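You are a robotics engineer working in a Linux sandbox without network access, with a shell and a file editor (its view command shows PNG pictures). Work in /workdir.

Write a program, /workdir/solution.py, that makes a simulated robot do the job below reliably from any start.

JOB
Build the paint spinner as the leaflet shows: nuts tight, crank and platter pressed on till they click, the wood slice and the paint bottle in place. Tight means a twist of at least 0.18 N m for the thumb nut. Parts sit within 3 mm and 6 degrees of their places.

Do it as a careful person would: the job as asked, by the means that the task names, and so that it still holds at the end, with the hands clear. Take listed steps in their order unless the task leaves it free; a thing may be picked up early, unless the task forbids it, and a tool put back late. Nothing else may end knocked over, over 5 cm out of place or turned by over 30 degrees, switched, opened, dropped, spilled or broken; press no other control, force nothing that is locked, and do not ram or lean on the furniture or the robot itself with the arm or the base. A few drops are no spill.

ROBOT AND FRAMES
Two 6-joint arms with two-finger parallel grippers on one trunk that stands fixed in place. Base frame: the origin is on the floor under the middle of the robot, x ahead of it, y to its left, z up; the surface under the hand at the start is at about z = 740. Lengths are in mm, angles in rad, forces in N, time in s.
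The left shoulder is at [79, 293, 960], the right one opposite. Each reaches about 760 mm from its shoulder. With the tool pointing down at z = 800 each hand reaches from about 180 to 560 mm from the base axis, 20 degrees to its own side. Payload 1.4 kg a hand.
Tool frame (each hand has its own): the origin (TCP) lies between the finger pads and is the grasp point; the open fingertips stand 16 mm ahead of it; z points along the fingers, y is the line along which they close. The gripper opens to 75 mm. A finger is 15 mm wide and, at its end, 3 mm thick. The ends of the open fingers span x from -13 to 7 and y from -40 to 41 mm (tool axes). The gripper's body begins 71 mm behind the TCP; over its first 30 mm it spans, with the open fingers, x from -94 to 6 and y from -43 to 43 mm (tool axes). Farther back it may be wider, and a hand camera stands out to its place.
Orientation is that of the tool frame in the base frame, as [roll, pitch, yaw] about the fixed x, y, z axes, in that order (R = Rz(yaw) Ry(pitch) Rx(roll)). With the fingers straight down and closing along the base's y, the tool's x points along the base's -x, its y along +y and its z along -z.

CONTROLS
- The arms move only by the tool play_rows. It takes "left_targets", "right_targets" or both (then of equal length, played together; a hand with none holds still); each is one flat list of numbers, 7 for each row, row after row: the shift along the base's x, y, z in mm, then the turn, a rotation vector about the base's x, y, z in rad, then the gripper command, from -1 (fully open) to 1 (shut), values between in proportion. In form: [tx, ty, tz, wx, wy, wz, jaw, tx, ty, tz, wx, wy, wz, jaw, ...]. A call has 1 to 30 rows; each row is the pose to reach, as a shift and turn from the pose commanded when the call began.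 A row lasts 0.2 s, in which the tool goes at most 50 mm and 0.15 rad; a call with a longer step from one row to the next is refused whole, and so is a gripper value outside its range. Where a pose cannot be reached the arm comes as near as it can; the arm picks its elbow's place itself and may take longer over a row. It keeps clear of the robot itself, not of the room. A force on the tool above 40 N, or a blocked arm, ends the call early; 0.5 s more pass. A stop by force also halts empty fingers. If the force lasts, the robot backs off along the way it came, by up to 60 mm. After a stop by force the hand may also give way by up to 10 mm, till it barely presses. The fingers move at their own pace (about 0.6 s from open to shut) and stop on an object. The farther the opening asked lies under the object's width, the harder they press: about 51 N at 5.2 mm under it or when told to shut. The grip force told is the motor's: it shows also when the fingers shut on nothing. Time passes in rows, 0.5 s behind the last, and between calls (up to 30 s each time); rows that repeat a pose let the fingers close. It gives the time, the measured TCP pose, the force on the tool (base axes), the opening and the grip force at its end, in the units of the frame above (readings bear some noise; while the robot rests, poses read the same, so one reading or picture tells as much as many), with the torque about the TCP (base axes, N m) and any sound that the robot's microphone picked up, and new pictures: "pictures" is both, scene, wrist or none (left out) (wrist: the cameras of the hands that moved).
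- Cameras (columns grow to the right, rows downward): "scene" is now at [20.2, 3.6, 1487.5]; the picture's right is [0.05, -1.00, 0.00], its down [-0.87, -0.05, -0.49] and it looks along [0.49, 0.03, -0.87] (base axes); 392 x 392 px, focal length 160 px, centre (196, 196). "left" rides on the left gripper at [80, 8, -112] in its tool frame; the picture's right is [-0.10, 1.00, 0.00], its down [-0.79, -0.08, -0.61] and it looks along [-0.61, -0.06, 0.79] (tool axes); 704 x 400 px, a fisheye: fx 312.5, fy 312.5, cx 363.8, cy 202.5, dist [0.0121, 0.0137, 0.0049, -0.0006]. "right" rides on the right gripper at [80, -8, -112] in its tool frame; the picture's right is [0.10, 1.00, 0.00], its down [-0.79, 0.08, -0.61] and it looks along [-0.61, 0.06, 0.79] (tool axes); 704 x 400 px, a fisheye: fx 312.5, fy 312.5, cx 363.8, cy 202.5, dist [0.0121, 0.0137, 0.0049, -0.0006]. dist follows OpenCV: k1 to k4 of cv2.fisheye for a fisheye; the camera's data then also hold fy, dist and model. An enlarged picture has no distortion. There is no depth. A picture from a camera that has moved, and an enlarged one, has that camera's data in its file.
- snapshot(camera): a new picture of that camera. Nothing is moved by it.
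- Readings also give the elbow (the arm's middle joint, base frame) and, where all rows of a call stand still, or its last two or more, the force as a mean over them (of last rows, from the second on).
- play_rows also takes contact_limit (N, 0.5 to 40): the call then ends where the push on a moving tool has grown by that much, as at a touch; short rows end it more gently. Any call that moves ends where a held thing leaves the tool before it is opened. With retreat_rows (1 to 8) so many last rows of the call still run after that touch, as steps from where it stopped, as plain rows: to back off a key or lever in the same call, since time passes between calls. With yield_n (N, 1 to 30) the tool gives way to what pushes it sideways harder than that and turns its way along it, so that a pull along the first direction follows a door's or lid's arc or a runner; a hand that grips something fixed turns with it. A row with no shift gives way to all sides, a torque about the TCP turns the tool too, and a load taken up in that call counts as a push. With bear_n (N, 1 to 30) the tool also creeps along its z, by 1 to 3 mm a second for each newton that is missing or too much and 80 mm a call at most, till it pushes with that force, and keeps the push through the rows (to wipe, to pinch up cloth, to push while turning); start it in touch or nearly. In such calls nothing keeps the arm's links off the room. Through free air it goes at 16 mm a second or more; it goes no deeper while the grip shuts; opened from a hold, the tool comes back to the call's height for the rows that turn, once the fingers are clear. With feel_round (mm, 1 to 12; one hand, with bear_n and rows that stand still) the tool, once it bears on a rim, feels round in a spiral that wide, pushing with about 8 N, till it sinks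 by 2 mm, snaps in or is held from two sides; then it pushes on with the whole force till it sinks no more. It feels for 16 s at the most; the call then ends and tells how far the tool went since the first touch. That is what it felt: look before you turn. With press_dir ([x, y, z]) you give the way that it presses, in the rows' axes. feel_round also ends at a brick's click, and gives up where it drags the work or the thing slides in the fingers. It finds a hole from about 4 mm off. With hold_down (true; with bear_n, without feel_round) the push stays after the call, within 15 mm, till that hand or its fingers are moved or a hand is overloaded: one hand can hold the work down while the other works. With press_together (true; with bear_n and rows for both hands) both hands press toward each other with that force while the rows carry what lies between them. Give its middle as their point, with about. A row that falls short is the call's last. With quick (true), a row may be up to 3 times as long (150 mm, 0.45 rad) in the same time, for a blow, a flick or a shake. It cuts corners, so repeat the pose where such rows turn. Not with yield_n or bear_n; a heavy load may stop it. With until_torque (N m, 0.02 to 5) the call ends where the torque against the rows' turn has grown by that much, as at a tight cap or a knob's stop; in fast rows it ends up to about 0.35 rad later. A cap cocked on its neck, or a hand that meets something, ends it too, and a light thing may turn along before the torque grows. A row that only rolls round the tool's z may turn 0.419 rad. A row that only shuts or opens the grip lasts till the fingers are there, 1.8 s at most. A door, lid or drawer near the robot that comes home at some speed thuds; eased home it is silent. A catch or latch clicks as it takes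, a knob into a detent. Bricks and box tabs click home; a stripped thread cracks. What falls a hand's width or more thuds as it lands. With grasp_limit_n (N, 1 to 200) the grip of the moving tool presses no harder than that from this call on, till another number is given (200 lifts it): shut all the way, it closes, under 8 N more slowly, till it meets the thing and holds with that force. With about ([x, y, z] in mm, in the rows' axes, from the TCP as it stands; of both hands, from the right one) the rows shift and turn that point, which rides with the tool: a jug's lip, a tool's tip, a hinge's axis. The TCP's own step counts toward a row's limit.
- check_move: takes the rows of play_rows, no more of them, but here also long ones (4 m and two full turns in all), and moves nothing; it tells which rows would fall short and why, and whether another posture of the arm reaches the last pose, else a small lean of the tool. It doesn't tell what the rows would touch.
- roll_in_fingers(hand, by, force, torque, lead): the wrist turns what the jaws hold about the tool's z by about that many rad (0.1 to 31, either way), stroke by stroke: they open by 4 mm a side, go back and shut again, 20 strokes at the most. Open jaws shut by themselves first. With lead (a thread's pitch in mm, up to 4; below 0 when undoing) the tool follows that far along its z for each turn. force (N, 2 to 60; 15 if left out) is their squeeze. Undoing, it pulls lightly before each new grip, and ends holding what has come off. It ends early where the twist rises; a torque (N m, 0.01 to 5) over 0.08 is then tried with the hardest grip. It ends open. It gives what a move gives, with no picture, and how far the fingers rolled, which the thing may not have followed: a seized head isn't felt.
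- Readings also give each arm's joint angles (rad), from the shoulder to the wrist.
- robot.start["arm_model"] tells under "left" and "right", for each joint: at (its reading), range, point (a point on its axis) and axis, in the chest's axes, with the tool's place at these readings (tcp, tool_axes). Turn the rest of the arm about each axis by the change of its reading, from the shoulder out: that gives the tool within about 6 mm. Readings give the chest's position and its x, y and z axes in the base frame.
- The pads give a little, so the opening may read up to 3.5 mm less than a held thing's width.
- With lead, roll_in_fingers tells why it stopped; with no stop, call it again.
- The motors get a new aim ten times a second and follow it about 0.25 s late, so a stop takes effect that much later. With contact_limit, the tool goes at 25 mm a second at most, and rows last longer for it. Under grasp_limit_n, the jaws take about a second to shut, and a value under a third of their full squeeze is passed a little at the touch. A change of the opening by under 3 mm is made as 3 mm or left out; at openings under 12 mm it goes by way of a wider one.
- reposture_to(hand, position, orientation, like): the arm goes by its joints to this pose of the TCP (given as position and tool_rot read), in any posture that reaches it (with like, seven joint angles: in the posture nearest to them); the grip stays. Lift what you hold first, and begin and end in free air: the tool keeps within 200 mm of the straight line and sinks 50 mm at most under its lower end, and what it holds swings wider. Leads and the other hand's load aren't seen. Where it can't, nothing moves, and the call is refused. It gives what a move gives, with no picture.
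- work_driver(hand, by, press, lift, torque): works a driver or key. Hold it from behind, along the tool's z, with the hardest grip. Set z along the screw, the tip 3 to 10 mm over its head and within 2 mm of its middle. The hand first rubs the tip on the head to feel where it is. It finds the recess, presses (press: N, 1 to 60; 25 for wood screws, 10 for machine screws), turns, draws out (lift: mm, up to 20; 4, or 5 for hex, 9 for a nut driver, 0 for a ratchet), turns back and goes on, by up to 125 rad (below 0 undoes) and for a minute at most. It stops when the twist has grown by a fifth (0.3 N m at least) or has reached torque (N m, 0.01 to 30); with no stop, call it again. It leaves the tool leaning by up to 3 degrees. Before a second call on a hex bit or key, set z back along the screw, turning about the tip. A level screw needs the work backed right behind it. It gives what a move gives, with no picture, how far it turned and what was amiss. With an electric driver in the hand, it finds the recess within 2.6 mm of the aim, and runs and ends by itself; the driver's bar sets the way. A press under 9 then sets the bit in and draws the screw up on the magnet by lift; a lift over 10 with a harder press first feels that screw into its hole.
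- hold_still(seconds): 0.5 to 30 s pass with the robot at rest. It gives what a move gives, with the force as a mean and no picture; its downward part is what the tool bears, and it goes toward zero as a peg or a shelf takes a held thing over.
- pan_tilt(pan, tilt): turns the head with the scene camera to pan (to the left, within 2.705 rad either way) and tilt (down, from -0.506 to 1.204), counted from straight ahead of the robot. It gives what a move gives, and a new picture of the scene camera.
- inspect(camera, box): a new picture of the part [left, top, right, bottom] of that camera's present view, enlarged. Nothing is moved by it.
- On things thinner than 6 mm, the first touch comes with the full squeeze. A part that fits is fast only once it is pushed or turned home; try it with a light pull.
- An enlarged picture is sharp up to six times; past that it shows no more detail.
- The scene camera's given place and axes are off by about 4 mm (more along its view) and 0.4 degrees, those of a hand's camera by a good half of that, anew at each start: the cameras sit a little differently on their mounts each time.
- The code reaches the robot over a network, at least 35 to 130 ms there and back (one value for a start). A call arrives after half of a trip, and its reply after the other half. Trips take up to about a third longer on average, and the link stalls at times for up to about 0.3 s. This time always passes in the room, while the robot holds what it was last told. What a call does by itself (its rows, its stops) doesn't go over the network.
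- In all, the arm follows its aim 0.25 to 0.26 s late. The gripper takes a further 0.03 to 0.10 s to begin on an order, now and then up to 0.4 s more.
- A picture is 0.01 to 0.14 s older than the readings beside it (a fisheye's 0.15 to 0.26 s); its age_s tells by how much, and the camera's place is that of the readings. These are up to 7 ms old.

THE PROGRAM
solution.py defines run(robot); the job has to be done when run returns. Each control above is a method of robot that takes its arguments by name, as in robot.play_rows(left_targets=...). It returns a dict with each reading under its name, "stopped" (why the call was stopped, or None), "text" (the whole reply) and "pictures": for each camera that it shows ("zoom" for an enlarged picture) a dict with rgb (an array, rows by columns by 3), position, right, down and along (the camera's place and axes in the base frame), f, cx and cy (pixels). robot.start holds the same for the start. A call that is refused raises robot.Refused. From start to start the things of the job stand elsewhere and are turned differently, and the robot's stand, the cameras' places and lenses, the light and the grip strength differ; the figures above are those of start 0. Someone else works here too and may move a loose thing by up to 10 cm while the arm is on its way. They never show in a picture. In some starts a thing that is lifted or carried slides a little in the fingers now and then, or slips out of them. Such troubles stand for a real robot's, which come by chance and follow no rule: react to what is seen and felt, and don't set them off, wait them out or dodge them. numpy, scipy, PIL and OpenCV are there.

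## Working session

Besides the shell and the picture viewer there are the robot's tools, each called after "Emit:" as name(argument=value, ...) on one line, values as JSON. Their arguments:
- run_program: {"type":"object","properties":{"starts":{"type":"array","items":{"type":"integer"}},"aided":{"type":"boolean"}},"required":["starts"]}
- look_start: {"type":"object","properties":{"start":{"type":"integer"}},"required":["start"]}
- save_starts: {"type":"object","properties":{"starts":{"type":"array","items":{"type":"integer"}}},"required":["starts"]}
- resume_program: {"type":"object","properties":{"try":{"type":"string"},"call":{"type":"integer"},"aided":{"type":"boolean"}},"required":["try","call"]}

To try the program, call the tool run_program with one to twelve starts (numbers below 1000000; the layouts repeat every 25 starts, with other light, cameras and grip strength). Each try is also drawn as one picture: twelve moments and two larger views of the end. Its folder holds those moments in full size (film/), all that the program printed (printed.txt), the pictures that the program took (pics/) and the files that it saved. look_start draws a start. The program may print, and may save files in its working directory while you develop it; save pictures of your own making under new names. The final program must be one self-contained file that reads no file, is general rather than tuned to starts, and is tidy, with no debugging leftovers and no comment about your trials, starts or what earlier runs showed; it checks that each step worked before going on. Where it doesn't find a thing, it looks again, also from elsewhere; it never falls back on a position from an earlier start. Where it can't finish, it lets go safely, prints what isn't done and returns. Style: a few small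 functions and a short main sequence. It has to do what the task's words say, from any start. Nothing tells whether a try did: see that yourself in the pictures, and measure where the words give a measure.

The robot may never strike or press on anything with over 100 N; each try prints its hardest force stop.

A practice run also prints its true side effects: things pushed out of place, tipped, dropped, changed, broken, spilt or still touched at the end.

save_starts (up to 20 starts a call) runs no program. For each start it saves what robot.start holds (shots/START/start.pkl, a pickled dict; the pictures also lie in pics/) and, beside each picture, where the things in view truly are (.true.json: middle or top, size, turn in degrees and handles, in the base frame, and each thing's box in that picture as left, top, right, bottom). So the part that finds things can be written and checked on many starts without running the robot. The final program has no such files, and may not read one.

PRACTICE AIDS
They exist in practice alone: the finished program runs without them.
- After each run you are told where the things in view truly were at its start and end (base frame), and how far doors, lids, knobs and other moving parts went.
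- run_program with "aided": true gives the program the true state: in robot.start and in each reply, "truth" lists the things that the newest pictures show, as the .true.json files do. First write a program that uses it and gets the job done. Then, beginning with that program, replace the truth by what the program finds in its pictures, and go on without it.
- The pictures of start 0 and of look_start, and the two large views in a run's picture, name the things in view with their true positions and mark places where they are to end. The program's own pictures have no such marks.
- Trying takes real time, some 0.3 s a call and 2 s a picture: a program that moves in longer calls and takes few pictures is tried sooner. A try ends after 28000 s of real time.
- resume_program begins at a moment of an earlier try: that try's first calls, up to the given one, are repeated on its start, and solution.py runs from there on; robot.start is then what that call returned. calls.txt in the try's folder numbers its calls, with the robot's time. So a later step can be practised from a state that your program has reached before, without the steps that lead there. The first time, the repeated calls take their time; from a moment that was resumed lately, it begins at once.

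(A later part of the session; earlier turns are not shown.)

```bash
cd /workdir/dev; cat src/f_survey.py src/g_plan.py
```

```text
# ---------------------------------------------------------------- finding the parts on the table

def colour_gap(logs):
    """Brightness and two colour differences, weighted by how steady each is."""
    return np.stack([logs[..., 1] / 1.5, logs[..., 0] - logs[..., 1], logs[..., 1] - logs[..., 2]], axis=-1)


def disc(radius):
    return cv2.getStructuringElement(cv2.MORPH_ELLIPSE, (2 * radius + 1,) * 2)


class Survey:
    """What one map of the table shows."""

    COARSE = 3

    def __init__(self, table):
        self.table, self.directions = table, edge_directions(table.view, 1.0)
        self.logs = np.log(blur(table.rgb, 0.8) + 10)
        self.wood = np.median(self.logs[300:600, 400:1100], axis=(0, 1)) + 0 * self.logs
        for _ in range(2):
            small = blur(self.logs[::8, ::8].copy(), 10, self.wooden()[::8, ::8])
            self.wood = cv2.resize(small, self.logs.shape[1::-1])
        self.top = self.table_top()
        self.unclaimed = self.top.copy()

    def wooden(self):
        light, red, yellow = np.moveaxis(colour_gap(self.logs - self.wood), -1, 0)
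        return (light > -0.27) & (light < 0.2) & (np.abs(red) < 0.15) & (yellow > -0.1) & (yellow < 0.6) & self.table.seen

    def table_top(self):
        wood = cv2.morphologyEx(self.wooden().astype(np.uint8), cv2.MORPH_CLOSE, disc(4))
        _, labels, stats, _ = cv2.connectedComponentsWithStats(cv2.morphologyEx(wood, cv2.MORPH_OPEN, disc(12)))
        wood = labels == 1 + stats[1:, cv2.CC_STAT_AREA].argmax()
        rows, columns = (np.flatnonzero(count > 0.4 * count.max()) for count in (wood.sum(axis=1), wood.sum(axis=0)))
        top = np.zeros_like(wood)
        top[rows[0]:, columns[0]:columns[-1]] = True
        return top & self.table.seen

    def likeness(self, tint):
        expected = np.minimum(self.wood + tint, np.log(255))
        gap = (colour_gap(self.logs - expected) ** 2).sum(axis=2)
        return np.exp(-gap / (0.05 ** 2 + 0.2 * (colour_gap(np.array(tint)) ** 2).sum())).astype(np.float32)

    def candidates(self, kind, count):
        """Poses at which the map has a patch of the kind's colour and size."""
        layer, step = kind.shape.layers[0], self.COARSE
        like = cv2.blur(self.likeness(kind.tint) * self.unclaimed, (step, step))[::step, ::step]
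        half = int(kind.shape.radius / step) + 4
        turns = np.arange(0, 2 * np.pi, 5 * DEG) if kind.symmetry == 1 else [0.0]
        scores = []
        for turn in turns:
            inside = np.zeros((2 * half + 1,) * 2, np.float32)
            outline = (layer.loops[0] @ rot(-UP * turn)[:2, :2])[:, ::-1] / step + half
            cv2.fillPoly(inside, [np.int32(outline * 8)], 1, shift=3)
            around = cv2.dilate(inside, disc(3)) - inside
            scores.append(cv2.filter2D(like, -1, inside / inside.sum() - 0.7 * around / around.sum()))
        best, which = np.max(scores, axis=0), np.argmax(scores, axis=0)
        for _ in range(count):
            row, column = np.unravel_index(best.argmax(), best.shape)
            if best[row, column] > 0.08:
                ray = self.table.grid[row * step, column * step] - self.table.eye
                x, y, _ = self.table.eye + ray * (1 + 0.7 * layer.high / ray[2])
                yield upright(x, y, TABLE_Z, turns[which[row, column]]), best[row, column]
            cv2.circle(best, (int(column), int(row)), half - 2, 0, -1)

    def find(self, kind, count, shape):
        """Up to count things of a kind, the clearest first."""
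        if kind.symmetry == 1:
            turns = [flip + turn for flip in (0, np.pi) for turn in np.arange(-4, 5) * 2.5 / shape.radius]
        else:
            turns = turns_of(kind)
        found = []
        for frame, colour in self.candidates(kind, count and count + (3 if shape.radius > 20 else 15)):
            score, frame = search(self.table.view, shape, frame, 9, turns, directions=self.directions)
            frame, share = refine([self.table.view], shape, frame, ON_TABLE)
            if min(score, share) > 0.35:
                found.append((score + share + 0.5 * colour, frame))
        things = []
        for _, frame in sorted(found, key=lambda entry: -entry[0]):
            if len(things) < count and all(apart(frame, thing.frame) > shape.radius for thing in things):
                things.append(Thing(kind, frame, shape))
                self.unclaimed &= self.table.view.without(things, 2).free > 0
        return things

    def leaflet(self):
        """The leaflet at the back of the table as a wall, unless it stands beyond the map."""
        light, _, yellow = np.moveaxis(colour_gap(self.logs - self.wood), -1, 0)
        paper = (light > 0.05) & (yellow < -0.17) & self.unclaimed & (cv2.erode(np.uint8(self.top), disc(15)) > 0)
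        paper = cv2.morphologyEx(np.uint8(paper), cv2.MORPH_CLOSE, disc(5))
        count, labels, stats, _ = cv2.connectedComponentsWithStats(cv2.morphologyEx(paper, cv2.MORPH_OPEN, disc(2)))
        wide = [k for k in range(1, count) if stats[k, cv2.CC_STAT_WIDTH] > 140]
        if not wide:
            return []
        points = np.argwhere(np.isin(labels, wide)) + self.table.ORIGIN
        outline = cv2.convexHull(np.int32(np.vstack([points, points + (60, 0)])))[:, 0].astype(float)
        middle = outline.mean(axis=0)
        return [Thing(None, upright(*middle, TABLE_Z), Shape(Layer(0, 300, outline - middle)))]


def turns_of(kind):
    """Turns to try for a thing whose yaw matters only through its teeth."""
    return np.arange(-3, 3) / 6 * 2 * np.pi / kind.symmetry if kind.symmetry > 1 else [0.0]


# ---------------------------------------------------------------- planning who grips what, and how

TILTS = np.array([-12, 0, 10, 20, 30, 39, 47]) * DEG
FINGER_ROOM = 7.0
RELAY_COST = 4.0


@dataclass
class Carry:
    """One arm takes a thing, with the tool at grip in the thing's frame, from one pose to another."""
    cost: float
    arm: Arm = None
    number: int = 0
    grip: np.ndarray = None
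    start: np.ndarray = None
    end: np.ndarray = None
    to_seat: bool = False


def grips_of(kind):
    """Poses of the tool in the thing's frame, and their tilts."""
    grips = []
    for turn, tilt in itertools.product(kind.grip_turns, TILTS):
        rotation = tool_rotation(turn, tilt)
        lowest = [*kind.grip_at, kind.tip_height - 7.5 * min(tilt, 0)] - rot(UP * turn)[:, 0] * (6 - 7.7 * tilt)
        grips.append(pose(lowest - rotation @ [FINGER[0, 1], 0, FINGER[0, 0]], rotation))
    return np.array(grips), np.tile(TILTS, len(kind.grip_turns))


def reach_costs(arms, tools, rise):
    """For each arm, the cost of working at these tool poses and up to rise above them."""
    low = tools.reshape(-1, 4, 4)
    costs = []
    for arm in arms:
        joints, stretch = arm.joints(low)
        fine = arm.reaches(low, 1) & arm.reaches(pose(UP * rise) @ low, 1) & arm.clears_trunk(low)
        fine &= (np.abs(joints[5]) < 1.9) & (np.abs(joints[4]) < 1.0) & (joints[3] > -1.3)
        costs.append(np.where(fine, 0.25 * joints[5] ** 2 + (np.maximum(stretch - 480, 0) / 25) ** 2, np.inf))
    return np.reshape(costs, (2, *tools.shape[:-2]))


def clearances(tools, width, things):
    """How near the hand comes to any of the things at each tool pose; the fingertips may skim a surface."""
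    points = hand_points(width) @ tools[:, :3, :3].transpose(0, 2, 1) + tools[:, None, :3, 3]
    points[..., 2] = np.maximum(points[..., 2], points[..., 2].min(axis=1, keepdims=True) + 6)
    gaps = np.full(points.shape[:2], 15.0)
    for thing in things:
        if np.linalg.norm(tools[0, :2, 3] - thing.frame[:2, 3]) < thing.shape.radius + 280:
            local = apply(inv(thing.frame), points)
            near = (np.hypot(local[..., 0], local[..., 1]) < thing.shape.radius + 15) & (local[..., 2] < thing.shape.height + 15)
            gaps[near] = np.min([gaps[near]] + [layer.gap(local[near]) for layer in thing.shape.layers], axis=0)
    return gaps.min(axis=1)


class Holds:
    """The cost of each arm's each grip on a thing at one pose, and the turn of the thing that goes with it.
    The hand has to reach up to rise above it; a tilt of lean costs 1."""

    def __init__(self, arms, kind, frame, obstacles, rise=30, lean=0.7):
        self.arms, (self.grips, tilts), frames = arms, grips_of(kind), kind.alike(frame)
        tools = frames @ self.grips[:, None]
        costs = reach_costs(arms, tools, rise) + (tilts[:, None] / lean) ** 2
        usable = costs.min(axis=0) < 50
        gaps = np.zeros(usable.shape)
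        if usable.any():
            gaps[usable] = clearances(tools[usable], kind.width + 2 * FINGER_ROOM, obstacles)
        costs += np.where(gaps > 2, 6 / np.maximum(gaps, 2), np.inf)
        self.costs, self.frames = costs.min(axis=2), frames[costs.argmin(axis=2)]
        self.costs += [[0.7 * arm.misses[kind, number] for number in range(len(tilts))] for arm in arms]

    def carry_to(self, other):
        costs = self.costs + other.costs
        side, number = best = np.unravel_index(costs.argmin(), costs.shape)
        return Carry(costs[best], self.arms[side], number, self.grips[number], self.frames[best], other.frames[best])


def room_at(table, top, obstacles, shape, frames):
    """How far a shape at each of these poses stays from the obstacles and the table's edge."""
    free = np.uint8(top)
    for thing in obstacles:
        cv2.fillConvexPoly(free, cv2.convexHull(np.int32(table.cell(apply(thing.frame, thing.shape.hull))[:, ::-1])), 0)
    cells = table.cell(shape.footprint() @ frames[:, :3, :3].transpose(0, 2, 1) + frames[:, None, :3, 3])
    return cv2.distanceTransform(free, cv2.DIST_L2, 5)[cells[..., 0], cells[..., 1]].min(axis=1)


def table_poses(xs, ys, yaws):
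    turns = np.array([upright(0, 0, 0, yaw) for yaw in yaws])
    return (np.array([upright(x, y, TABLE_Z) for x in xs for y in ys])[:, None] @ turns).reshape(-1, 4, 4)


def plan_relay(bench, thing, here, seated, keep_out=()):
    """Carry a thing to a free spot from where it goes on to its seat most easily."""
    kind, others = thing.kind, bench.others(thing)
    yaws = yaw_of(thing.frame) + np.arange(24 if kind.symmetry == 1 else 1) * 15 * DEG
    spots = table_poses(np.arange(200, 640, 20), np.arange(-540, 541, 30), yaws)
    room = room_at(bench.table, bench.top, others + list(keep_out), thing.shape, spots)
    spots, room = spots[room > 14], room[room > 14]
    extra = 25 / room + np.linalg.norm(spots[:, :2, 3] - thing.frame[:2, 3], axis=1) / 500
    grips, tilts = grips_of(kind)
    rough = reach_costs(bench.arms, kind.alike(spots)[:, None, ::3] @ grips[:, None], 30).min(axis=3) + (tilts / 0.7) ** 2
    first, second = ((rough + holds.costs[:, None]).min(axis=(0, 2)) for holds in (here, seated))
    carries = []
    for k in np.argsort(first + np.minimum(second, 3 * RELAY_COST) + extra)[:12]:
        there = Holds(bench.arms, kind, spots[k], others + list(keep_out))
        carries.append(here.carry_to(there))
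        carries[-1].cost += min(there.carry_to(seated).cost, 3 * RELAY_COST) + extra[k] + RELAY_COST
    return min(carries, key=lambda carry: carry.cost, default=Carry(np.inf))


def plan_carry(bench, thing, seat):
    """Straight to the seat where that is easy, else by way of the table."""
    here = Holds(bench.arms, thing.kind, thing.frame, bench.things)
    seated = Holds(bench.arms, thing.kind, bench.base.frame @ seat.frame(), bench.others(thing), seat.entry + 15, 0.25)
    direct = here.carry_to(seated)
    direct.to_seat = True
    if direct.cost < seated.costs.min() + RELAY_COST + 3:
        return direct
    return min(direct, plan_relay(bench, thing, here, seated), key=lambda carry: carry.cost)


def sweep(start, end):
    """Poses on the way between two poses on the table."""
    turn = wrap(yaw_of(end) - yaw_of(start))
    return [upright(*(start[:3, 3] + part * (end[:3, 3] - start[:3, 3])), yaw_of(start) + part * turn)
            for part in np.linspace(0, 1, 6)]


def board_gaps(frames, thing):
    points = apply(thing.frame, thing.shape.footprint())
    return np.array([BASE.shape.layers[0].gap(apply(inv(frame), points)).min() for frame in frames])


def in_the_way(bench, site):
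    """The things that the base would come too near on its way to a site."""
    frames, found = sweep(bench.base.frame, site), []
    for thing in bench.others(bench.base):
        if min(apart(frame, thing.frame) for frame in frames) < BASE.shape.radius + thing.shape.radius + 20:
            gaps = board_gaps(frames, thing)
            if gaps[1:].min() < min(19, gaps[0] - 1):
                found.append(thing)
    return found


def strain(arms, sites):
    """How hard the pins of a base at these poses are to reach."""
    total = 0
    for x in STUDS + AXLES:
        pins = (sites @ [x, ROW_Y, 0, 1])[:, :2]
        reach = np.min([np.linalg.norm(pins - (SHOULDER[arm.side] + arm.slip)[:2], axis=1) for arm in arms], axis=0)
        total += (np.maximum(reach - 450, 0) / 8 if x in STUDS else np.maximum(reach - 480, 0) / 35) ** 2
    return total


def plan_site(bench):
    """Where the base is best built on: where it stands, or near by once some things are out of the way."""
    base = bench.base.frame
    sites = table_poses(base[0, 3] + np.arange(-240, 1, 10), base[1, 3] + np.arange(-160, 161, 20),
                        yaw_of(base) + np.arange(-9, 10) * 10 * DEG)
    sites = sites[(room_at(bench.table, bench.top, [], BASE.shape, sites) > 10) & (strain(bench.arms, sites) < 6)]
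    corners = BASE.shape.layers[0].hull[::6]
    best = strain(bench.arms, base[None])[0], base
    costs = [RELAY_COST + np.linalg.norm(apply(site, corners) - apply(base, corners), axis=1).max() / 80 for site in sites]
    for cost, k in sorted(zip(costs + strain(bench.arms, sites), range(len(sites))))[:400]:
        if cost < best[0]:
            cost += sum(RELAY_COST / 2 if thing.kind else np.inf for thing in in_the_way(bench, sites[k]))
            best = min(best, (cost, sites[k]), key=lambda entry: entry[0])
    return best[1]
```

```bash
cd /workdir/dev; cat src/h_bench.py; cat devlog.py
```

```text
# ---------------------------------------------------------------- the robot at its table

FOUND = 0.4                                   # share of a thing's edges that a picture has to show
NEAR_TABLE = (2.0, 2.0, 0.1, 1e-3, 1e-3, 0.05)
IN_HAND = (2.0, 0.3, 2.0, 0.02, 0.1, 0.02)    # between its pads a thing can slide and swing


class Bench:
    """The robot, the table and where the things on it are believed to be."""

    def __init__(self, robot):
        self.robot, self.state = robot, robot.start
        self.arms = [Arm(self, side) for side in SHOULDER]
        self.base = Thing(BASE, np.eye(4), BASE.shape)
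        self.things, self.mounted, self.parked, self.scene_error = [], [], set(), np.zeros(6)
        self.clicked = False

    def call(self, control, **arguments):
        try:
            reply = getattr(self.robot, control)(**arguments)
        except self.robot.Refused as refusal:
            raise Failure(f"{control} was refused: {refusal}") from None
        if "left_position" in reply:
            self.state = reply
        self.clicked |= any(sound in str(reply.get("heard")) for sound in ("snap", "click"))
        return reply

    def others(self, thing):
        return [other for other in self.things if other is not thing]

    def count_in(self, thing, seat):
        """From now on the thing is a part of the base."""
        self.mounted.append(seat)
        self.things = self.others(thing)
        self.base.shape = assembly(self.mounted)

    def travel(self, arm, target):
        """Up, across and down, clear of all that stands near the way."""
        here, needed = arm.tool(), 0.0
        way = np.linspace(here[:2, 3], target[:2, 3], 12)
        for thing in self.others(arm.held):
            if thing.kind and np.linalg.norm(way - thing.frame[:2, 3], axis=1).min() < thing.shape.radius + 140:
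                needed = max(needed, thing.shape.height)
        points = np.vstack([hand_points(75)] + ([apply(arm.grasp, arm.held.shape.hull)] if arm.held else []))
        ends = [shifted(end, UP * max(0, TABLE_Z + needed + 22 - apply(end, points)[:, 2].min())) for end in (here, target)]
        arm.move(*ends, target)

    def park(self, arm):
        if arm not in self.parked:
            sign = np.sign(SHOULDER[arm.side][1])
            self.travel(arm, pose((200, 540 * sign, 960), tool_rotation(0.9 * sign, 0)))
            self.parked.add(arm)

    def make_way_for(self, arm):
        self.park(self.arms[arm is self.arms[0]])
        self.parked.discard(arm)

    def scene_pictures(self):
        """Enlarged pictures that cover the table."""
        for arm in self.arms:
            self.park(arm)
        whole = View(self.call("pan_tilt", pan=0.0, tilt=1.0)["pictures"]["scene"])
        (_, far), (_, near), (left, _), (right, _) = whole.project(
            [(870, 0, TABLE_Z), (190, 0, TABLE_Z), (400, 660, TABLE_Z), (400, -660, TABLE_Z)])
        return [View(self.call("inspect", camera="scene", box=[u, v, u + 76, v + 76])["pictures"]["zoom"])
                for v in np.arange(far, near - 10, 68) for u in np.linspace(max(0, left), min(392, right) - 76, 5)]

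    def map_table(self, views, kinds):
        self.table = TableMap([view.nudged(self.scene_error) for view in views])
        survey = Survey(self.table)
        bases = survey.find(BASE, 1, self.base.shape)
        if not bases:
            raise Failure("the base is not to be seen")
        self.base, self.top = bases[0], survey.top
        self.things = bases + [thing for kind in kinds for thing in survey.find(
            kind, kind.count - sum(seat.kind is kind for seat in self.mounted), kind.shape)]
        self.things += survey.leaflet()
        self.table.learn_grain(cv2.erode(np.uint8(survey.unclaimed & survey.wooden()), disc(3)) > 0)

    def calibrate(self):
        """Measure the scene camera's tilt and height, and then each arm's error, by the hands' first pictures."""
        def located():
            starts = [(arm, arm.first_view.without(self.things, 4)) for arm in self.arms]
            return {arm: view for arm, view in starts if self.table.locate(view, 30) is not None}

        views, self.scene_error = self.scene_pictures(), np.zeros(6)
        self.map_table(views, ())
        starts = list(located().values())
        self.scene_error = np.r_[0, 0, 0, self.table.tilt_error(starts) if starts else (0, 0), 0]
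        self.map_table(views, ())
        frame, _ = refine([self.table.view], BASE.shape, self.base.frame, (4, 4, 6, 1e-6, 1e-6, 0.02), windows=(1.5, 1, 1, 1))
        self.scene_error[2] = TABLE_Z - frame[2, 3]
        self.map_table(views, KINDS[1:])
        for arm, view in located().items():
            arm.learn(view.frame, arm.first_reading)
            note("start error", arm.side, arm.slip, arm.twist[3:] / DEG)  # dbg
        note("scene error", len(starts), self.scene_error[2], self.scene_error[3:5] / DEG)  # dbg

    def survey(self):
        """Find all things anew."""
        self.map_table(self.scene_pictures(), KINDS[1:])
        note("survey", len(self.things), self.base.frame[:2, 3], yaw_of(self.base.frame) / DEG)  # dbg

    def look(self, arm, *subjects):
        """The hand camera's picture, placed by the table's grain, and an enlarged one round these points."""
        self.call("hold_still", seconds=0.5)
        wide = arm.picture()
        if arm.held:
            arm.held.frame = arm.tool() @ arm.grasp
        bare = wide.without(self.things, 4)
        if any(self.table.locate(bare, reach) is not None for reach in (12, 30)):
            arm.learn(bare.frame, arm.reading())
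            wide.frame = bare.frame
            note("  fix", wide.call, self.table.quality, arm.slip, arm.twist[3:] / DEG)  # dbg
        else: note("  NO FIX", wide.call)  # dbg
        if arm.held:
            arm.held.frame = arm.tool() @ arm.grasp
            subjects += (apply(arm.held.frame, arm.held.shape.hull),)
        limit = np.array(wide.rgb.shape[1::-1]) - 1
        pixels = np.clip(wide.project(np.vstack(subjects)), 0, limit)
        low, high = pixels.min(axis=0), pixels.max(axis=0)
        size = np.clip((high - low).max() + 36, 120, limit[1])
        corner = np.clip((low + high - size) / 2, 0, limit - size)
        return wide, arm.picture([*corner, *(corner + size)])

    def find_again(self, arm, thing, views, reach):
        """Bring the pose of a thing on the table up to date."""
        others = [other for other in self.others(thing) if apart(other.frame, thing.frame) < 180]
        turns = np.arange(-2, 3) * 2.0 / thing.shape.radius if thing.kind.symmetry == 1 else turns_of(thing.kind)
        _, frame = search(views[0], thing.shape, thing.frame, reach, turns, others)
        frame, share = refine(views, thing.shape, frame, NEAR_TABLE, others)
        if thing.kind is not BASE:
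            frame, share = refine(views[1:], thing.shape, frame, NEAR_TABLE, others, (0.8, 0.6))
        note("  see", thing.kind.name, frame[:3, 3] - thing.frame[:3, 3], wrap(yaw_of(frame) - yaw_of(thing.frame)) / DEG, share)  # dbg
        shot(views, thing.shape, frame, others, share)  # dbg
        if share < FOUND:
            raise Failure(f"the {thing.kind.name} is not where it was")
        thing.frame = frame

    def check_grasp(self, arm, views):
        """Bring the pose of the held thing in the hand up to date."""
        view = copy.copy(views[1])
        view.frame = arm.mount
        grasp, share = refine([view], arm.held.shape, arm.grasp, IN_HAND, windows=(0.8, 0.6, 0.6))
        slid = refine([view], arm.held.shape, arm.grasp, IN_HAND, windows=(3, 2, 1.2, 0.8, 0.6))
        if slid[1] > share + 0.05:
            grasp, share = slid
        note("  grasp", grasp[:3, 3] - arm.grasp[:3, 3], rotvec(grasp[:3, :3] @ arm.grasp[:3, :3].T) / DEG, share, arm.told("width"))  # dbg
        shot(views, arm.held.shape, arm.tool() @ grasp, (), share)  # dbg
        if share < FOUND:
            raise Failure(f"the {arm.held.kind.name} is not in the hand as it was")
        arm.grasp, arm.held.frame = grasp, arm.tool() @ grasp


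# ==== development only
import pickle as _pickle, time as _time, traceback as _tb, os as _os
np.set_printoptions(precision=1, suppress=True, linewidth=170)
NOTES, SHOTS = [], []


def note(*a):
    line = " ".join("%.2f" % x if isinstance(x, float) else str(x) for x in a).replace("np.int64", "")
    open("notes.txt", "a").write("%4d %s\n" % (len(LOGGED.log) - 1, line))


def shot(views, shape, frame, others, share):
    out = []
    for v in views:
        p, _ = shape.edges(frame, v, others, 1.0)
        out.append((v.call, v.frame, np.float32(v.project(apply(frame, p)))))
    SHOTS.append((out, frame, share))


def checkpoint(bench, steps):
    bench.call("hold_still", seconds=0.5)
    arms = [{k: v for k, v in vars(a).items() if k not in ("bench", "first_view", "misses")} for a in bench.arms]
    import copy as _c
    NOTES.append(_c.deepcopy(dict(arms=arms, parked=[a in bench.parked for a in bench.arms], scene_error=bench.scene_error, yaws=[s.yaw for s in steps], rises=[s.rise for s in steps],
                                  done=len(bench.mounted), key=_key(bench.state), call=len(LOGGED.log) - 1 + OFFSET[0])))
    note("CHECKPOINT", len(bench.mounted), "resume call", len(LOGGED.log) - 1 + OFFSET[0])


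STEPS, _ABS = [], set()


def absent(bench, seat, views):
    k = STEPS.index(seat)
    if k + 1 < len(STEPS) and k not in _ABS and np.hypot(STEPS[k + 1].x - seat.x, STEPS[k + 1].y - seat.y) < 70:
        _ABS.add(k); s = STEPS[k + 1]
        frame, share = locate_on_seat(bench, s, views, heights=np.arange(0, s.entry + 2, 2.5))
        note(" ABSENT", s.kind.name, frame[:3, 3] - (s.x, s.y, s.z), share)


def final_pictures(bench):
    try: bench.survey()
    except Failure as e: note("FINAL SURVEY", e)


def _key(state):
    return np.r_[state["left_position"], state["right_position"], state["left_tool_rot"], state["right_tool_rot"], state["time_s"] / 20]


RESUME, OFFSET = False, [0]


def resumed(robot):
    import glob
    found = [c for f in glob.glob("/workdir/runs/*/ckpt.pkl") for c in _pickle.load(open(f, "rb"))]
    c = min(found, key=lambda c: np.abs(c["key"] - _key(robot.start)).sum())
    OFFSET[0] = c["call"]
    note("RESUMED", c["done"], np.abs(c["key"] - _key(robot.start)).sum())
    bench, steps = Bench.__new__(Bench), leaflet_steps()
    bench.robot, bench.state, bench.arms = robot, robot.start, []
    for d in c["arms"]:
        a = Arm.__new__(Arm); vars(a).update(d); a.bench = bench; a.misses = Counter(); bench.arms.append(a)
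    bench.base, bench.things, bench.mounted, bench.scene_error = Thing(BASE, np.eye(4), BASE.shape), [], [], c["scene_error"]
    bench.parked = {a for a, p in zip(bench.arms, c["parked"]) if p}
    bench.clicked = False
    for s, y in zip(steps, c["yaws"]): s.yaw = y
    for s, y in zip(steps[:c["done"]], c.get("rises", [0] * 20)): s.rise = y
    for a in bench.arms: a.sag = np.r_[a.sag, 0, 0, 0][:6]
    for s in steps[:c["done"]]: bench.count_in(None, s)
    bench.things = [Thing(BASE, upright(450, 0, TABLE_Z), Shape(Layer(0, 100, circle(400))))]
    bench.survey()
    return bench, steps


class _Logged:
    def __init__(self, robot):
        self._robot, self.start, self.Refused = robot, robot.start, robot.Refused
        self.log = [("start", {}, self._strip(robot.start), 0)]

    def _strip(self, r):
        r = dict(r)
        r["pictures"] = {k: {a: b for a, b in p.items() if a != "rgb"} for k, p in r.get("pictures", {}).items()}
        return r

    def __getattr__(self, name):
        def call(**k):
            try:
                r = getattr(self._robot, name)(**k)
            except self.Refused as e:
                self.log.append((name, k, {"refused": str(e)}, _time.time()))
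                raise
            self.log.append((name, k, self._strip(r), _time.time()))
            odd = [l for l in r["text"].split("\n") if not l.startswith(("time_s", "left", "right", "chest", "head", "taken", "truth")) and name not in ("inspect", "snapshot", "pan_tilt")]
            if odd: note("  TEXT", " | ".join(odd)[:400])
            return r
        return call


_run = run


def run(robot):
    global LOGGED, RESUME
    RESUME = robot.start["time_s"] > 5
    LOGGED = _Logged(robot)
    t = _time.time()
    try:
        _run(LOGGED)
    except Exception:
        print(_tb.format_exc()[-700:]); note(_tb.format_exc())
    finally:
        _pickle.dump((LOGGED.log, NOTES), open("log.pkl", "wb"))
        _pickle.dump(NOTES, open("ckpt.pkl", "wb"))
        _pickle.dump(SHOTS, open("shots.pkl", "wb"))
        print("real time %.0f, cpu %.0f" % (_time.time() - t, _time.process_time()))
```

```bash
cd /workdir/dev; cat src/i_hand.py
```

```text
# ---------------------------------------------------------------- handling

STROKE = 2.5      # turn of a nut between two grips
TIGHT = 0.3       # twist to be read on a nut, the wrist's friction included
TRIES = 7


def outline(thing):
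    return apply(thing.frame, thing.shape.hull)


def raised(frame, height):
    return shifted(frame, UP * height)


def pick(bench, arm, thing, carry):
    kind, thing.frame = thing.kind, carry.start
    arm.opening = min(75, kind.width + 2 * FINGER_ROOM)
    clear = max(30, thing.shape.height - kind.tip_height + 20)
    bench.travel(arm, raised(thing.frame @ carry.grip, clear))
    bench.find_again(arm, thing, bench.look(arm, outline(thing)), 14)
    arm.settle(raised(thing.frame @ carry.grip, clear - 8), 3, 6)
    arm.move(raised(thing.frame @ carry.grip, 10), step=8)
    bench.find_again(arm, thing, bench.look(arm, outline(thing)), 4)
    arm.settle(raised(thing.frame @ carry.grip, -1), 2.2, 2)
    arm.set_jaw(0, grasp_limit_n=20 if kind is BOTTLE else 200)
    note(" width", arm.told("width"), arm.told("gripper_force"), arm.told("contact_force"))  # dbg
    if not arm.holds(kind):
        raise Failure(f"the fingers missed the {kind.name}")
    bench.find_again(arm, thing, bench.look(arm, outline(thing)), 6)
    arm.held, arm.grasp, arm.source = thing, inv(arm.tool()) @ thing.frame, thing.frame
    note(" picked", (arm.grasp @ carry.grip)[:3, 3], rotvec((arm.grasp @ carry.grip)[:3, :3]) / DEG)  # dbg


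def let_go(arm, rise):
    """Open the fingers and draw them up, clear of the thing."""
    thing, arm.held = arm.held, None
    thing.frame = arm.tool() @ arm.grasp
    arm.start_from_here()
    arm.set_jaw(min(75, thing.kind.width + 2 * FINGER_ROOM))
    arm.move(raised(arm.tool(), rise), step=10)


def put_down(bench, arm, frame):
    thing, unloaded = arm.held, arm.sag
    if thing.kind is BASE:
        arm.settle(raised(arm.tool(), 16), 6, 4)
        arm.move(raised(frame, 16) @ inv(arm.grasp), step=15)
        bench.look(arm)
    else:
        bench.travel(arm, raised(frame, 25) @ inv(arm.grasp))
        with suppress(Failure):
            bench.check_grasp(arm, bench.look(arm))
    arm.settle(raised(frame, 14) @ inv(arm.grasp), 3, 5)
    arm.sag = unloaded
    arm.move(raised(frame, -6) @ inv(arm.grasp), step=3)
    let_go(arm, max(30, thing.shape.height - thing.kind.tip_height + 15))
    thing.frame = upright(*thing.frame[:2, 3], TABLE_Z, yaw_of(thing.frame))
    bench.find_again(arm, thing, bench.look(arm, outline(thing)), 10)


def meshing_yaw(bench, arm, seat, views):
    """The nearest turn of the held gear at which its teeth fall between those of the gear before it."""
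    before = bench.mounted[-1]
    frame, _ = locate_on_seat(bench, before, views, [arm.held])
    before.yaw = yaw_of(frame)
    teeth = seat.kind.symmetry
    return seat.yaw + wrap((np.pi - before.kind.symmetry * before.yaw) / teeth - seat.yaw, 2 * np.pi / teeth)


def locate_on_seat(bench, seat, views, others=(), heights=(0,)):
    """The pose, on the base, of a part that should be on its seat, and the share of its edges seen there."""
    shape, others, found = seat.kind.shape, [Thing(BASE, bench.base.frame, BASE.shape), *others], []
    for height in heights:
        _, frame = search(views[1], shape, raised(bench.base.frame @ seat.frame(), height), 0, turns_of(seat.kind), others)
        found.append(refine(views[1:], shape, frame, (0.2, 0.2, 3, 0.02, 0.02, 0.05), others))
    frame, share = max(found, key=lambda entry: entry[1])
    shot(views, shape, frame, others, share)  # dbg
    return inv(bench.base.frame) @ frame, share


def look_at_seat(bench, arm, seat, heights):
    """The pose, on the base, of the part on a seat, at one of about these heights; None if it is not there."""
    views = bench.look(arm, apply(bench.base.frame @ seat.frame(), seat.kind.shape.hull))
    bench.find_again(arm, bench.base, views, 10)
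    frame, share = locate_on_seat(bench, seat, views, heights=heights)
    note(" SEATED", seat.kind.name, frame[:3, 3] - (seat.x, seat.y, seat.z), lean_of(frame) / DEG, wrap(yaw_of(frame) - seat.yaw) / DEG, share)  # dbg
    absent(bench, seat, views)  # dbg
    return frame if share > FOUND else None


def sits_well(seat, frame):
    return frame is not None and abs(frame[2, 3] - seat.z - seat.rise) < 2.5 and lean_of(frame) < 4 * DEG


def update_rise(bench, arm, seat):
    """Measure how far a part that is being screwed or pressed on still stands over its place."""
    frame = look_at_seat(bench, arm, seat, (0, -2))
    if frame is None:
        raise Failure(f"the {seat.kind.name} is not to be seen on its seat")
    seat.rise, seat.yaw = frame[2, 3] - seat.z, yaw_of(frame)
    bench.base.shape = assembly(bench.mounted)


def hover(bench, arm, seat):
    """Bring the held part right over its seat, just clear of the pin. Returns the seat's pose."""
    height = seat.entry + 22
    bench.travel(arm, raised(bench.base.frame @ seat.frame(), height) @ inv(arm.grasp))
    for reach in (14, 3, 3, 3):
        views = bench.look(arm, apply(bench.base.frame @ seat.frame(), [[0, 0, 0]]))
        bench.check_grasp(arm, views)
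        bench.find_again(arm, bench.base, views, reach)
        if seat.kind in GEARS[1:]:
            seat.yaw = meshing_yaw(bench, arm, seat, views)
        target = bench.base.frame @ seat.frame()
        miss = inv(target) @ arm.held.frame
        note(" hover", miss[:3, 3] - UP * seat.entry, rotvec(miss[:3, :3]) / DEG)  # dbg
        if reach == 3 and np.linalg.norm(miss[:2, 3]) < 1.5 and lean_of(miss) < 1.2 * DEG:
            break
        arm.settle(raised(target, seat.entry + 7) @ inv(arm.grasp), 1.2, 4)
    return target


def sink(arm, target, slack=1.5):
    """Lower the held part onto a pose under light pressure, circling where it catches. Returns what height is left."""
    def offset():
        return (arm.tool() @ arm.grasp - target)[:3, 3]

    def at(depth, x=0.0, y=0.0):
        return shifted(target, (x, y, depth)) @ inv(arm.grasp)

    while (before := offset()[2]) > slack:
        arm.move(at(max(before - 13, -8)), step=3)
        note("  sink", offset(), arm.told("contact_force"))  # dbg
        if offset()[2] > max(slack, before - 2):
            turns = np.arange(1, 25) * np.pi / 4
            spiral = (0.8 + 0.13 * turns)[:, None] * np.c_[np.cos(turns), np.sin(turns)] - offset()[:2]
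            arm.move(*(at(before - 10, *point) for point in spiral), at(before - 10), pause=False)
            note("  circled", offset(), arm.told("contact_force"))  # dbg
            if offset()[2] > before - 2:
                break
    return offset()[2]


def mount(bench, arm, seat):
    thing, seat.tried = arm.held, True
    for _ in range(5):
        if sink(arm, hover(bench, arm, seat)) < 2.5:
            break
        arm.start_from_here()
        arm.move(raised(arm.tool(), 15), step=5)
    else:
        raise Failure(f"the {seat.kind.name} does not go onto its seat")
    let_go(arm, max(25, thing.shape.height - thing.kind.tip_height + 8))
    frame = look_at_seat(bench, arm, seat, (0, 3))
    if not sits_well(seat, frame):
        raise Failure(f"the {seat.kind.name} does not sit well")
    seat.yaw = yaw_of(frame)
    bench.count_in(thing, seat)


def work_place(bench, kind, frame, lean):
    """The arm that works best at a pose on the base, and its tool's pose from there."""
    holds = Holds(bench.arms, kind, bench.base.frame @ frame, bench.others(bench.base) + [Thing(
        None, bench.base.frame, assembly([seat for seat in bench.mounted if seat.kind is not kind]))], 25, lean)
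    carry = holds.carry_to(holds)
    if not np.isfinite(carry.cost):
        raise Failure(f"no arm reaches the {kind.name}")
    bench.make_way_for(carry.arm)
    note("WORK", kind.name, carry.arm.side, np.arccos(-carry.grip[2, 2]) / DEG, carry.cost)  # dbg
    return carry.arm, inv(bench.base.frame @ frame) @ carry.start @ carry.grip


def twist_home(arm):
    """Turn the gripped nut on by small steps; True once it has held against the full twist twice running."""
    start, firm = arm.tool(), 0
    for turn in np.arange(1, 13) * 0.03:
        arm.move(start @ upright(0, 0, 0, turn))
        note("  turn", turn / DEG, rotvec((inv(start) @ arm.tool())[:3, :3]) / DEG, np.array(arm.told("moment")) * 10, arm.told("contact_force"))  # dbg
        firm = firm + 1 if arm.told("moment")[2] > TIGHT else 0
        if firm >= 2 and turn > 0.13:
            return True
    return False


def tighten(bench, seat):
    """Screw a nut down, stroke by stroke, till it is tight."""
    def at(turn, height=0.0):
        return bench.base.frame @ upright(seat.x, seat.y, seat.z + seat.rise + height, turn) @ grip

    arm, grip = work_place(bench, NUT, upright(seat.x, seat.y, seat.z + seat.rise), 0.01)
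    arm.opening, tight = NUT.width + 2 * FINGER_ROOM, False
    bench.travel(arm, at(STROKE / 2, 20))
    for stroke in range(26):
        if tight or stroke % 3 == 0:
            update_rise(bench, arm, seat)
        if tight and seat.rise < 1.5:
            arm.move(at(STROKE / 2, 25), step=10)
            return
        arm.settle(at(STROKE / 2), 1.8, 2.5)
        arm.set_jaw(0, grasp_limit_n=200)
        note("  stroke", arm.told("width"), (inv(at(STROKE / 2)) @ arm.tool())[:3, 3], arm.told("contact_force"), np.array(arm.told("moment")) * 10)  # dbg
        if not arm.holds(NUT):
            raise Failure("the fingers missed the thumb nut")
        try:
            arm.move(at(-STROKE / 2, -3), step=5 if seat.rise < 2 else 10, pause=False, until_torque=TIGHT)
            tight = False
        except Stopped:
            tight = twist_home(arm)
        note("  stroked", tight, arm.told("width"), rotvec((inv(at(0)) @ arm.tool())[:3, :3]) / DEG, (inv(at(0)) @ arm.tool())[:3, 3], arm.told("contact_force"), np.array(arm.told("moment")) * 10)  # dbg
        arm.start_from_here()
        arm.set_jaw(NUT.width + 2 * FINGER_ROOM)
        arm.move(at(STROKE / 2, 3), step=10)
    raise Failure("the thumb nut does not come tight")


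def press_home(bench, seat):
    """Push on the middle of a part with the shut fingers, harder and harder, till it clicks."""
    def at(shift):
        return shifted(bench.base.frame @ top @ tip, shift)

    top = upright(seat.x, seat.y, seat.z + seat.rise + (19 if seat.kind is CRANK else 16.5))
    arm, tip = work_place(bench, PUSH_POINT, top, 0.25)
    arm.opening = 0
    bench.travel(arm, at(28 * UP))
    update_rise(bench, arm, seat)
    arm.settle(at(6 * UP), 1.5, 3)
    push = -10 * UP
    while push[2] > -110 and not bench.clicked:
        arm.move(at(push), step=3)
        force = np.array(arm.told("contact_force"))
        note("  press", push, (arm.tool() - at(0))[:3, 3], rotvec((inv(at(0)) @ arm.tool())[:3, :3]) / DEG, force, arm.told("moment"))  # dbg
        push += [*(0.9 * force[:2]), -np.clip(34 - force[2], 2, 9)]
    arm.move(at(0), at(28 * UP), step=10)
    update_rise(bench, arm, seat)
    if not bench.clicked:
        raise Failure(f"the {seat.kind.name} has not clicked")


def carry_out(bench, thing, carry, seat=None):
    if not np.isfinite(carry.cost):
        raise Failure(f"no arm can take the {thing.kind.name} there")
    note("CARRY", thing.kind.name, carry.arm.side, np.arccos(-carry.grip[2, 2]) / DEG, carry.to_seat, carry.start[:2, 3], carry.end[:2, 3], carry.cost)  # dbg
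    arm = carry.arm
    bench.make_way_for(arm)
    arm.misses[thing.kind, carry.number] += 1
    pick(bench, arm, thing, carry)
    if carry.to_seat:
        seat.yaw = yaw_of(inv(bench.base.frame) @ carry.end)
        mount(bench, arm, seat)
    else:
        put_down(bench, arm, carry.end)
    arm.misses[thing.kind, carry.number] -= 1


def place_base(bench, steps):
    site = plan_site(bench)
    if site is bench.base.frame:
        return
    keep_out = [Thing(None, frame, BASE.shape) for frame in sweep(bench.base.frame, site)]
    for thing in in_the_way(bench, site):
        seat = next(seat for seat in steps if seat.kind is thing.kind)
        here = Holds(bench.arms, thing.kind, thing.frame, bench.things)
        seated = Holds(bench.arms, thing.kind, site @ seat.frame(), [], seat.entry + 15, 0.25)
        carry_out(bench, thing, plan_relay(bench, thing, here, seated, keep_out))
    here = Holds(bench.arms, BASE, bench.base.frame, bench.things)
    carry_out(bench, bench.base, here.carry_to(Holds(bench.arms, BASE, site, bench.others(bench.base))))
    bench.survey()


def left_on_seat(bench, seat):
    """The part that an earlier try may have left on or over its seat."""
    top = upright(seat.x, seat.y, max(seat.z + seat.entry + seat.kind.shape.height, bench.base.shape.height))
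    arm, tip = work_place(bench, PUSH_POINT, top, 0.25)
    arm.opening = 75
    bench.travel(arm, raised(bench.base.frame @ top @ tip, 15))
    frame = look_at_seat(bench, arm, seat, np.arange(0, seat.entry + 2, 2.5))
    return None if frame is None else Thing(seat.kind, bench.base.frame @ frame, seat.kind.shape)


def fit_part(bench, seat):
    """Bring a part to its seat, by way of the table where one grip does not do."""
    things = [thing for thing in bench.things if thing.kind is seat.kind]
    if seat.tried and (thing := left_on_seat(bench, seat)):
        if sits_well(seat, inv(bench.base.frame) @ thing.frame):
            seat.yaw = yaw_of(inv(bench.base.frame) @ thing.frame)
            return bench.count_in(thing, seat)
        things = [thing]
        bench.things.append(thing)
    if not things:
        raise Failure(f"no {seat.kind.name} is to be seen")
    for _ in range(4):
        carry, thing = min(((plan_carry(bench, thing, seat), thing) for thing in things), key=lambda plan: plan[0].cost)
        carry_out(bench, thing, carry, seat)
        if carry.to_seat:
            return None
    raise Failure(f"the {seat.kind.name} does not come within reach of its seat")


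def back_off(bench):
    """Put back or let go of what a hand holds, and lift it clear."""
    for arm in set(bench.arms) - bench.parked:
        arm.start_from_here()
        if arm.held and arm.holds(arm.held.kind):
            arm.move(raised(arm.tool(), 10 if arm.held.kind is BASE else 30), step=5)
            put_down(bench, arm, arm.source)
        else:
            arm.held = None
            arm.set_jaw(max(arm.opening, min(75, arm.told("width") + 2 * FINGER_ROOM)))
            arm.move(raised(arm.tool(), 40), step=8)


def attempt(bench, step, *arguments):
    """Carry out a step; after a setback, free the hands, look round and begin it anew."""
    for number in range(1, TRIES + 1):
        try:
            if number > 1:
                note("RETRY", number)  # dbg
                back_off(bench)
                bench.survey()
            return step(bench, *arguments)
        except Failure as failure:
            print(f"Setback: {failure}")
            note("SETBACK", failure)  # dbg
            if number == TRIES:
                raise


def build(bench, steps):
    if not RESUME:  # dbg
        attempt(bench, Bench.calibrate)
        attempt(bench, place_base, steps)
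    if RESUME and bench.mounted and bench.mounted[-1].rise > 1.5: attempt(bench, tighten if bench.mounted[-1].kind is NUT else press_home, bench.mounted[-1])  # dbg
    for seat in steps[len(bench.mounted):]:
        checkpoint(bench, steps)  # dbg
        bench.clicked = False
        attempt(bench, fit_part, seat)
        if seat.rise:
            checkpoint(bench, steps)  # dbg
            attempt(bench, tighten if seat.kind is NUT else press_home, seat)


def run(robot):
    if RESUME: bench, steps = resumed(robot)  # dbg
    else:  # dbg
        bench, steps = Bench(robot), leaflet_steps()
    STEPS[:] = steps  # dbg
    try:
        build(bench, steps)
        print("The paint spinner is built.")
    except Failure as failure:
        missing = ", ".join(seat.kind.name for seat in steps if seat not in bench.mounted)
        print(f"Not finished: {failure}. Not fitted: {missing}.")
        with suppress(Failure):
            back_off(bench)
    for arm in bench.arms:
        with suppress(Failure):
            bench.park(arm)
    final_pictures(bench)  # dbg
```

```bash
cd /workdir; ls; ls runs; ls runs/018* | head -40; ls dev; cat dev/sinks.py; cat dev/sv.py; cat dev/samples.py; cat dev/shots.py; cat dev/ed.py; cat dev/build.sh
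```

```text
dev
pics
runs
shots
solution.py
start0
002_start1
003_start1
005_start4
006_start29
006_start4
007_start4
008_start4
009_start16
009_start3
010_start5
011_start5
012_start1
012_start5
013_start1
013_start5
014_start5
015_start1
015_start13
015_start20
015_start5
016_start20
017_start20
018_start100
018_start103
018_start106
018_start107
018_start109
018_start110
018_start112
018_start115
runs/018_start100:
calls.txt
ckpt.pkl
film
film.png
log.pkl
notes.txt
pics
printed.txt
shots.pkl
solution.py

runs/018_start103:
calls.txt
ckpt.pkl
film
film.png
log.pkl
notes.txt
pics
printed.txt
shots.pkl
solution.py

runs/018_start106:
calls.txt
ckpt.pkl
film
film.png
log.pkl
notes.txt
pics
printed.txt
shots.pkl
solution.py

runs/018_start107:
calls.txt
ckpt.pkl
film
an1.py
an2.py
an3.py
an4.py
an5.py
an6.py
an7.py
an8.py
build.sh
devlog.py
ed.py
exp2.py
exp3.py
exp4.py
exp5.py
expbase.py
fitshape.py
kin0.py
lib.py
meas.py
mont.py
old_arm.py
prof.py
replay.py
rp.py
samples.py
shots.py
sinks.py
src
sv.py
t_mask.py
t_plan.py
t_survey.py
import sys,re,glob,collections
import numpy as np
num=lambda s:[float(x) for x in re.findall(r'-?\d+\.?\d*',s)]
R=collections.defaultdict(list); G=collections.defaultdict(list)
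for f in sorted(sum((glob.glob(a+'/notes.txt') for a in sys.argv[1:]),[])):
    kind=None; seq=''; first=False
    def flush():
        if kind and seq: R[kind].append(f.split('start')[1].split('/')[0]+arm+':'+seq)
    for l in open(f):
        m=re.match(r'\s*\d+ CARRY (.*) (left|right) ([\d.]+)',l)
        if m: flush(); kind=m[1]; arm=m[2][0]+str(int(float(m[3]))); seq=''; last=''; first=True
        t=l.split()
        if len(t)<2: continue
        if t[1]=='grasp' and first: G[kind].append(num(l)[1:8]); first=False
        if t[1]=='hover': last='h'
        if t[1]=='sink' and last=='h': seq+='s'; last='s'
        if t[1]=='circled': seq+='c'
        if t[1]=='peck': seq+='p'
        if t[1]=='SETBACK' and seq: seq+='!'
    flush()
for k,v in R.items(): print(k,' '.join(v))
np.set_printoptions(precision=2,suppress=True)
for k,v in G.items(): print(k,np.median(v,0),np.abs(np.array(v)-np.median(v,0)).max(0))
exec(open('dev/lib.py').read())
def surveys(F):
    R=[]
    for i,e in enumerate(F.log):
        if e[0]=='pan_tilt': R.append([])
        if e[0]=='inspect' and e[1]['camera']=='scene': R[-1].append(i)
    return R
def bench_at(run,k):
    F=Fake(run); R=surveys(F); C=pickle.load(open(run+'/ckpt.pkl','rb')); c=[c for c in C if c['call']<R[k][0]]
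    B=Bench.__new__(Bench); B.scene_error=C[0]['scene_error']; B.mounted=[]; B.base=Thing(BASE,np.eye(4),BASE.shape); B.things=[]
    steps=leaflet_steps()
    if c:
        c=c[-1]; n=c['done']+(k==-1 and 'is built' in open(run+'/printed.txt').read())
        for s,y,r in zip(steps[:n],c['yaws'],c['rises']): s.yaw,s.rise=y,r; B.count_in(None,s)
    return B,[View(F.pic(i)) for i in R[k]]
exec(open('dev/lib.py').read())
import re
BY={k.name:k for k in KINDS}
def samples(run):
    """every recorded fit: what, kind, call, views, frame, share, tool, mounted seats"""
    F=Fake(run); S=pickle.load(open(run+'/shots.pkl','rb')); C=pickle.load(open(run+'/ckpt.pkl','rb')); L=[]; kind=None
    for l in open(run+'/notes.txt'):
        m=re.match(r'\s*\d+ CARRY (.*) (left|right)',l)
        if m: kind=m[1]
        m=re.match(r'\s*(\d+)\s+(see|grasp|SEATED|ABSENT) ?([a-z ]*?) ?\[.*\] (.*)$',l)
        if m: L.append((int(m[1]),m[2],m[3] or kind,float(m[4].split()[0 if m[2]=='grasp' else -1])))
    j=0
    for call,what,name,share in L:
        k=next((k for k in range(j,min(j+3,len(S))) if S[k][0][-1][0]==call and abs(S[k][2]-share)<.006),None)
        if k is None: continue
        j=k+1; out,frame,_=S[k]
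        def make(out=out,call=call):
            side=F.log[call][1]['camera']; st=[e[2] for e in F.log[:call] if 'left_position' in e[2]][-1]; V=[]
            for i,fr,_ in out:
                v=View(F.pic(i)); v.frame=fr; T=fr@inv(C[0]['arms'][side=='right']['mount'])
                for sg in (1,-1):
                    sec=finger_sections(st[side+'_width'],sg)
                    for p in zip(sec,sec[1:]): v.hide(apply(T,np.vstack(p)),int(v.focal/130))
                v.hide(apply(T,BODY),6); V.append(v)
            return V,T,st[side+'_gripper_force']>8
        def mounted(call=call):
            c=[c for c in C if c['call']<call]; steps=leaflet_steps()
            if not c: return []
            for s,y,r in zip(steps,c[-1]['yaws'],c[-1]['rises']): s.yaw,s.rise=y,r
            return steps[:c[-1]['done']]
        yield dict(run=run[-3:],call=call,what=what,kind=BY[name],frame=frame,share=share,make=make,mounted=mounted)
def allsamples(pat): return [s for r in sorted(glob.glob(pat)) for s in samples(r)]
exec(open('dev/lib.py').read())
# shots.py run first_call last_call [w|z] : overlays of fits
run=sys.argv[1]; F=Fake(run); S=pickle.load(open(run+'/shots.pkl','rb')); ims={}
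calls=[(int(a.split('-')[0]),int(a.split('-')[-1])) for a in sys.argv[2].split(',')]; mode=sys.argv[3] if len(sys.argv)>3 else 'z'
for out,frame,share in S:
    for k,(call,fr,px) in enumerate(out):
        if any(a<=call<=b for a,b in calls) and 'wz'[k] in mode:
            if call not in ims: ims[call]=[F.pic(call)['rgb'].copy(),[]]
            im,l=ims[call]; col=[(255,0,255),(0,255,255),(255,255,0),(0,255,0)][len(l)%4]; l.append('%.2f'%share)
            if 'n' not in mode:
                for u in px[::(1 if k else 2)]: cv2.circle(im,tuple(np.int32(u*8)),(10 if k else 5),col,-1,cv2.LINE_AA,3)
n=len(ims); cols=min(n,int(sys.argv[4]) if len(sys.argv)>4 else 4)
mont([v[0] for v in ims.values()],'/tmp/o.png',cols,min(704,1400//cols),[f'{c} {" ".join(v[1])}' for c,v in ims.items()])
import glob
def rep(old,new,count=1):
    hits=[f for f in sorted(glob.glob('/workdir/dev/src/*.py')) if old in open(f).read()]
    assert len(hits)==1,(old[:60],hits)
    s=open(hits[0]).read(); assert count==0 or s.count(old)==count,(old[:60],s.count(old))
    open(hits[0],'w').write(s.replace(old,new))
def redef(start,end,new):
    hits=[f for f in sorted(glob.glob('/workdir/dev/src/*.py')) if start in open(f).read()]
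    assert len(hits)==1,(start,hits)
    s=open(hits[0]).read(); a=s.index(start); b=s.index(end,a+1) if end else len(s)
    open(hits[0],'w').write(s[:a]+new+s[b:])
#!/bin/sh
cd /workdir; cat dev/src/*.py "$@" dev/devlog.py > solution.py; python3 -c "import solution"; python3 -m pyflakes solution.py 2>/dev/null | head
```

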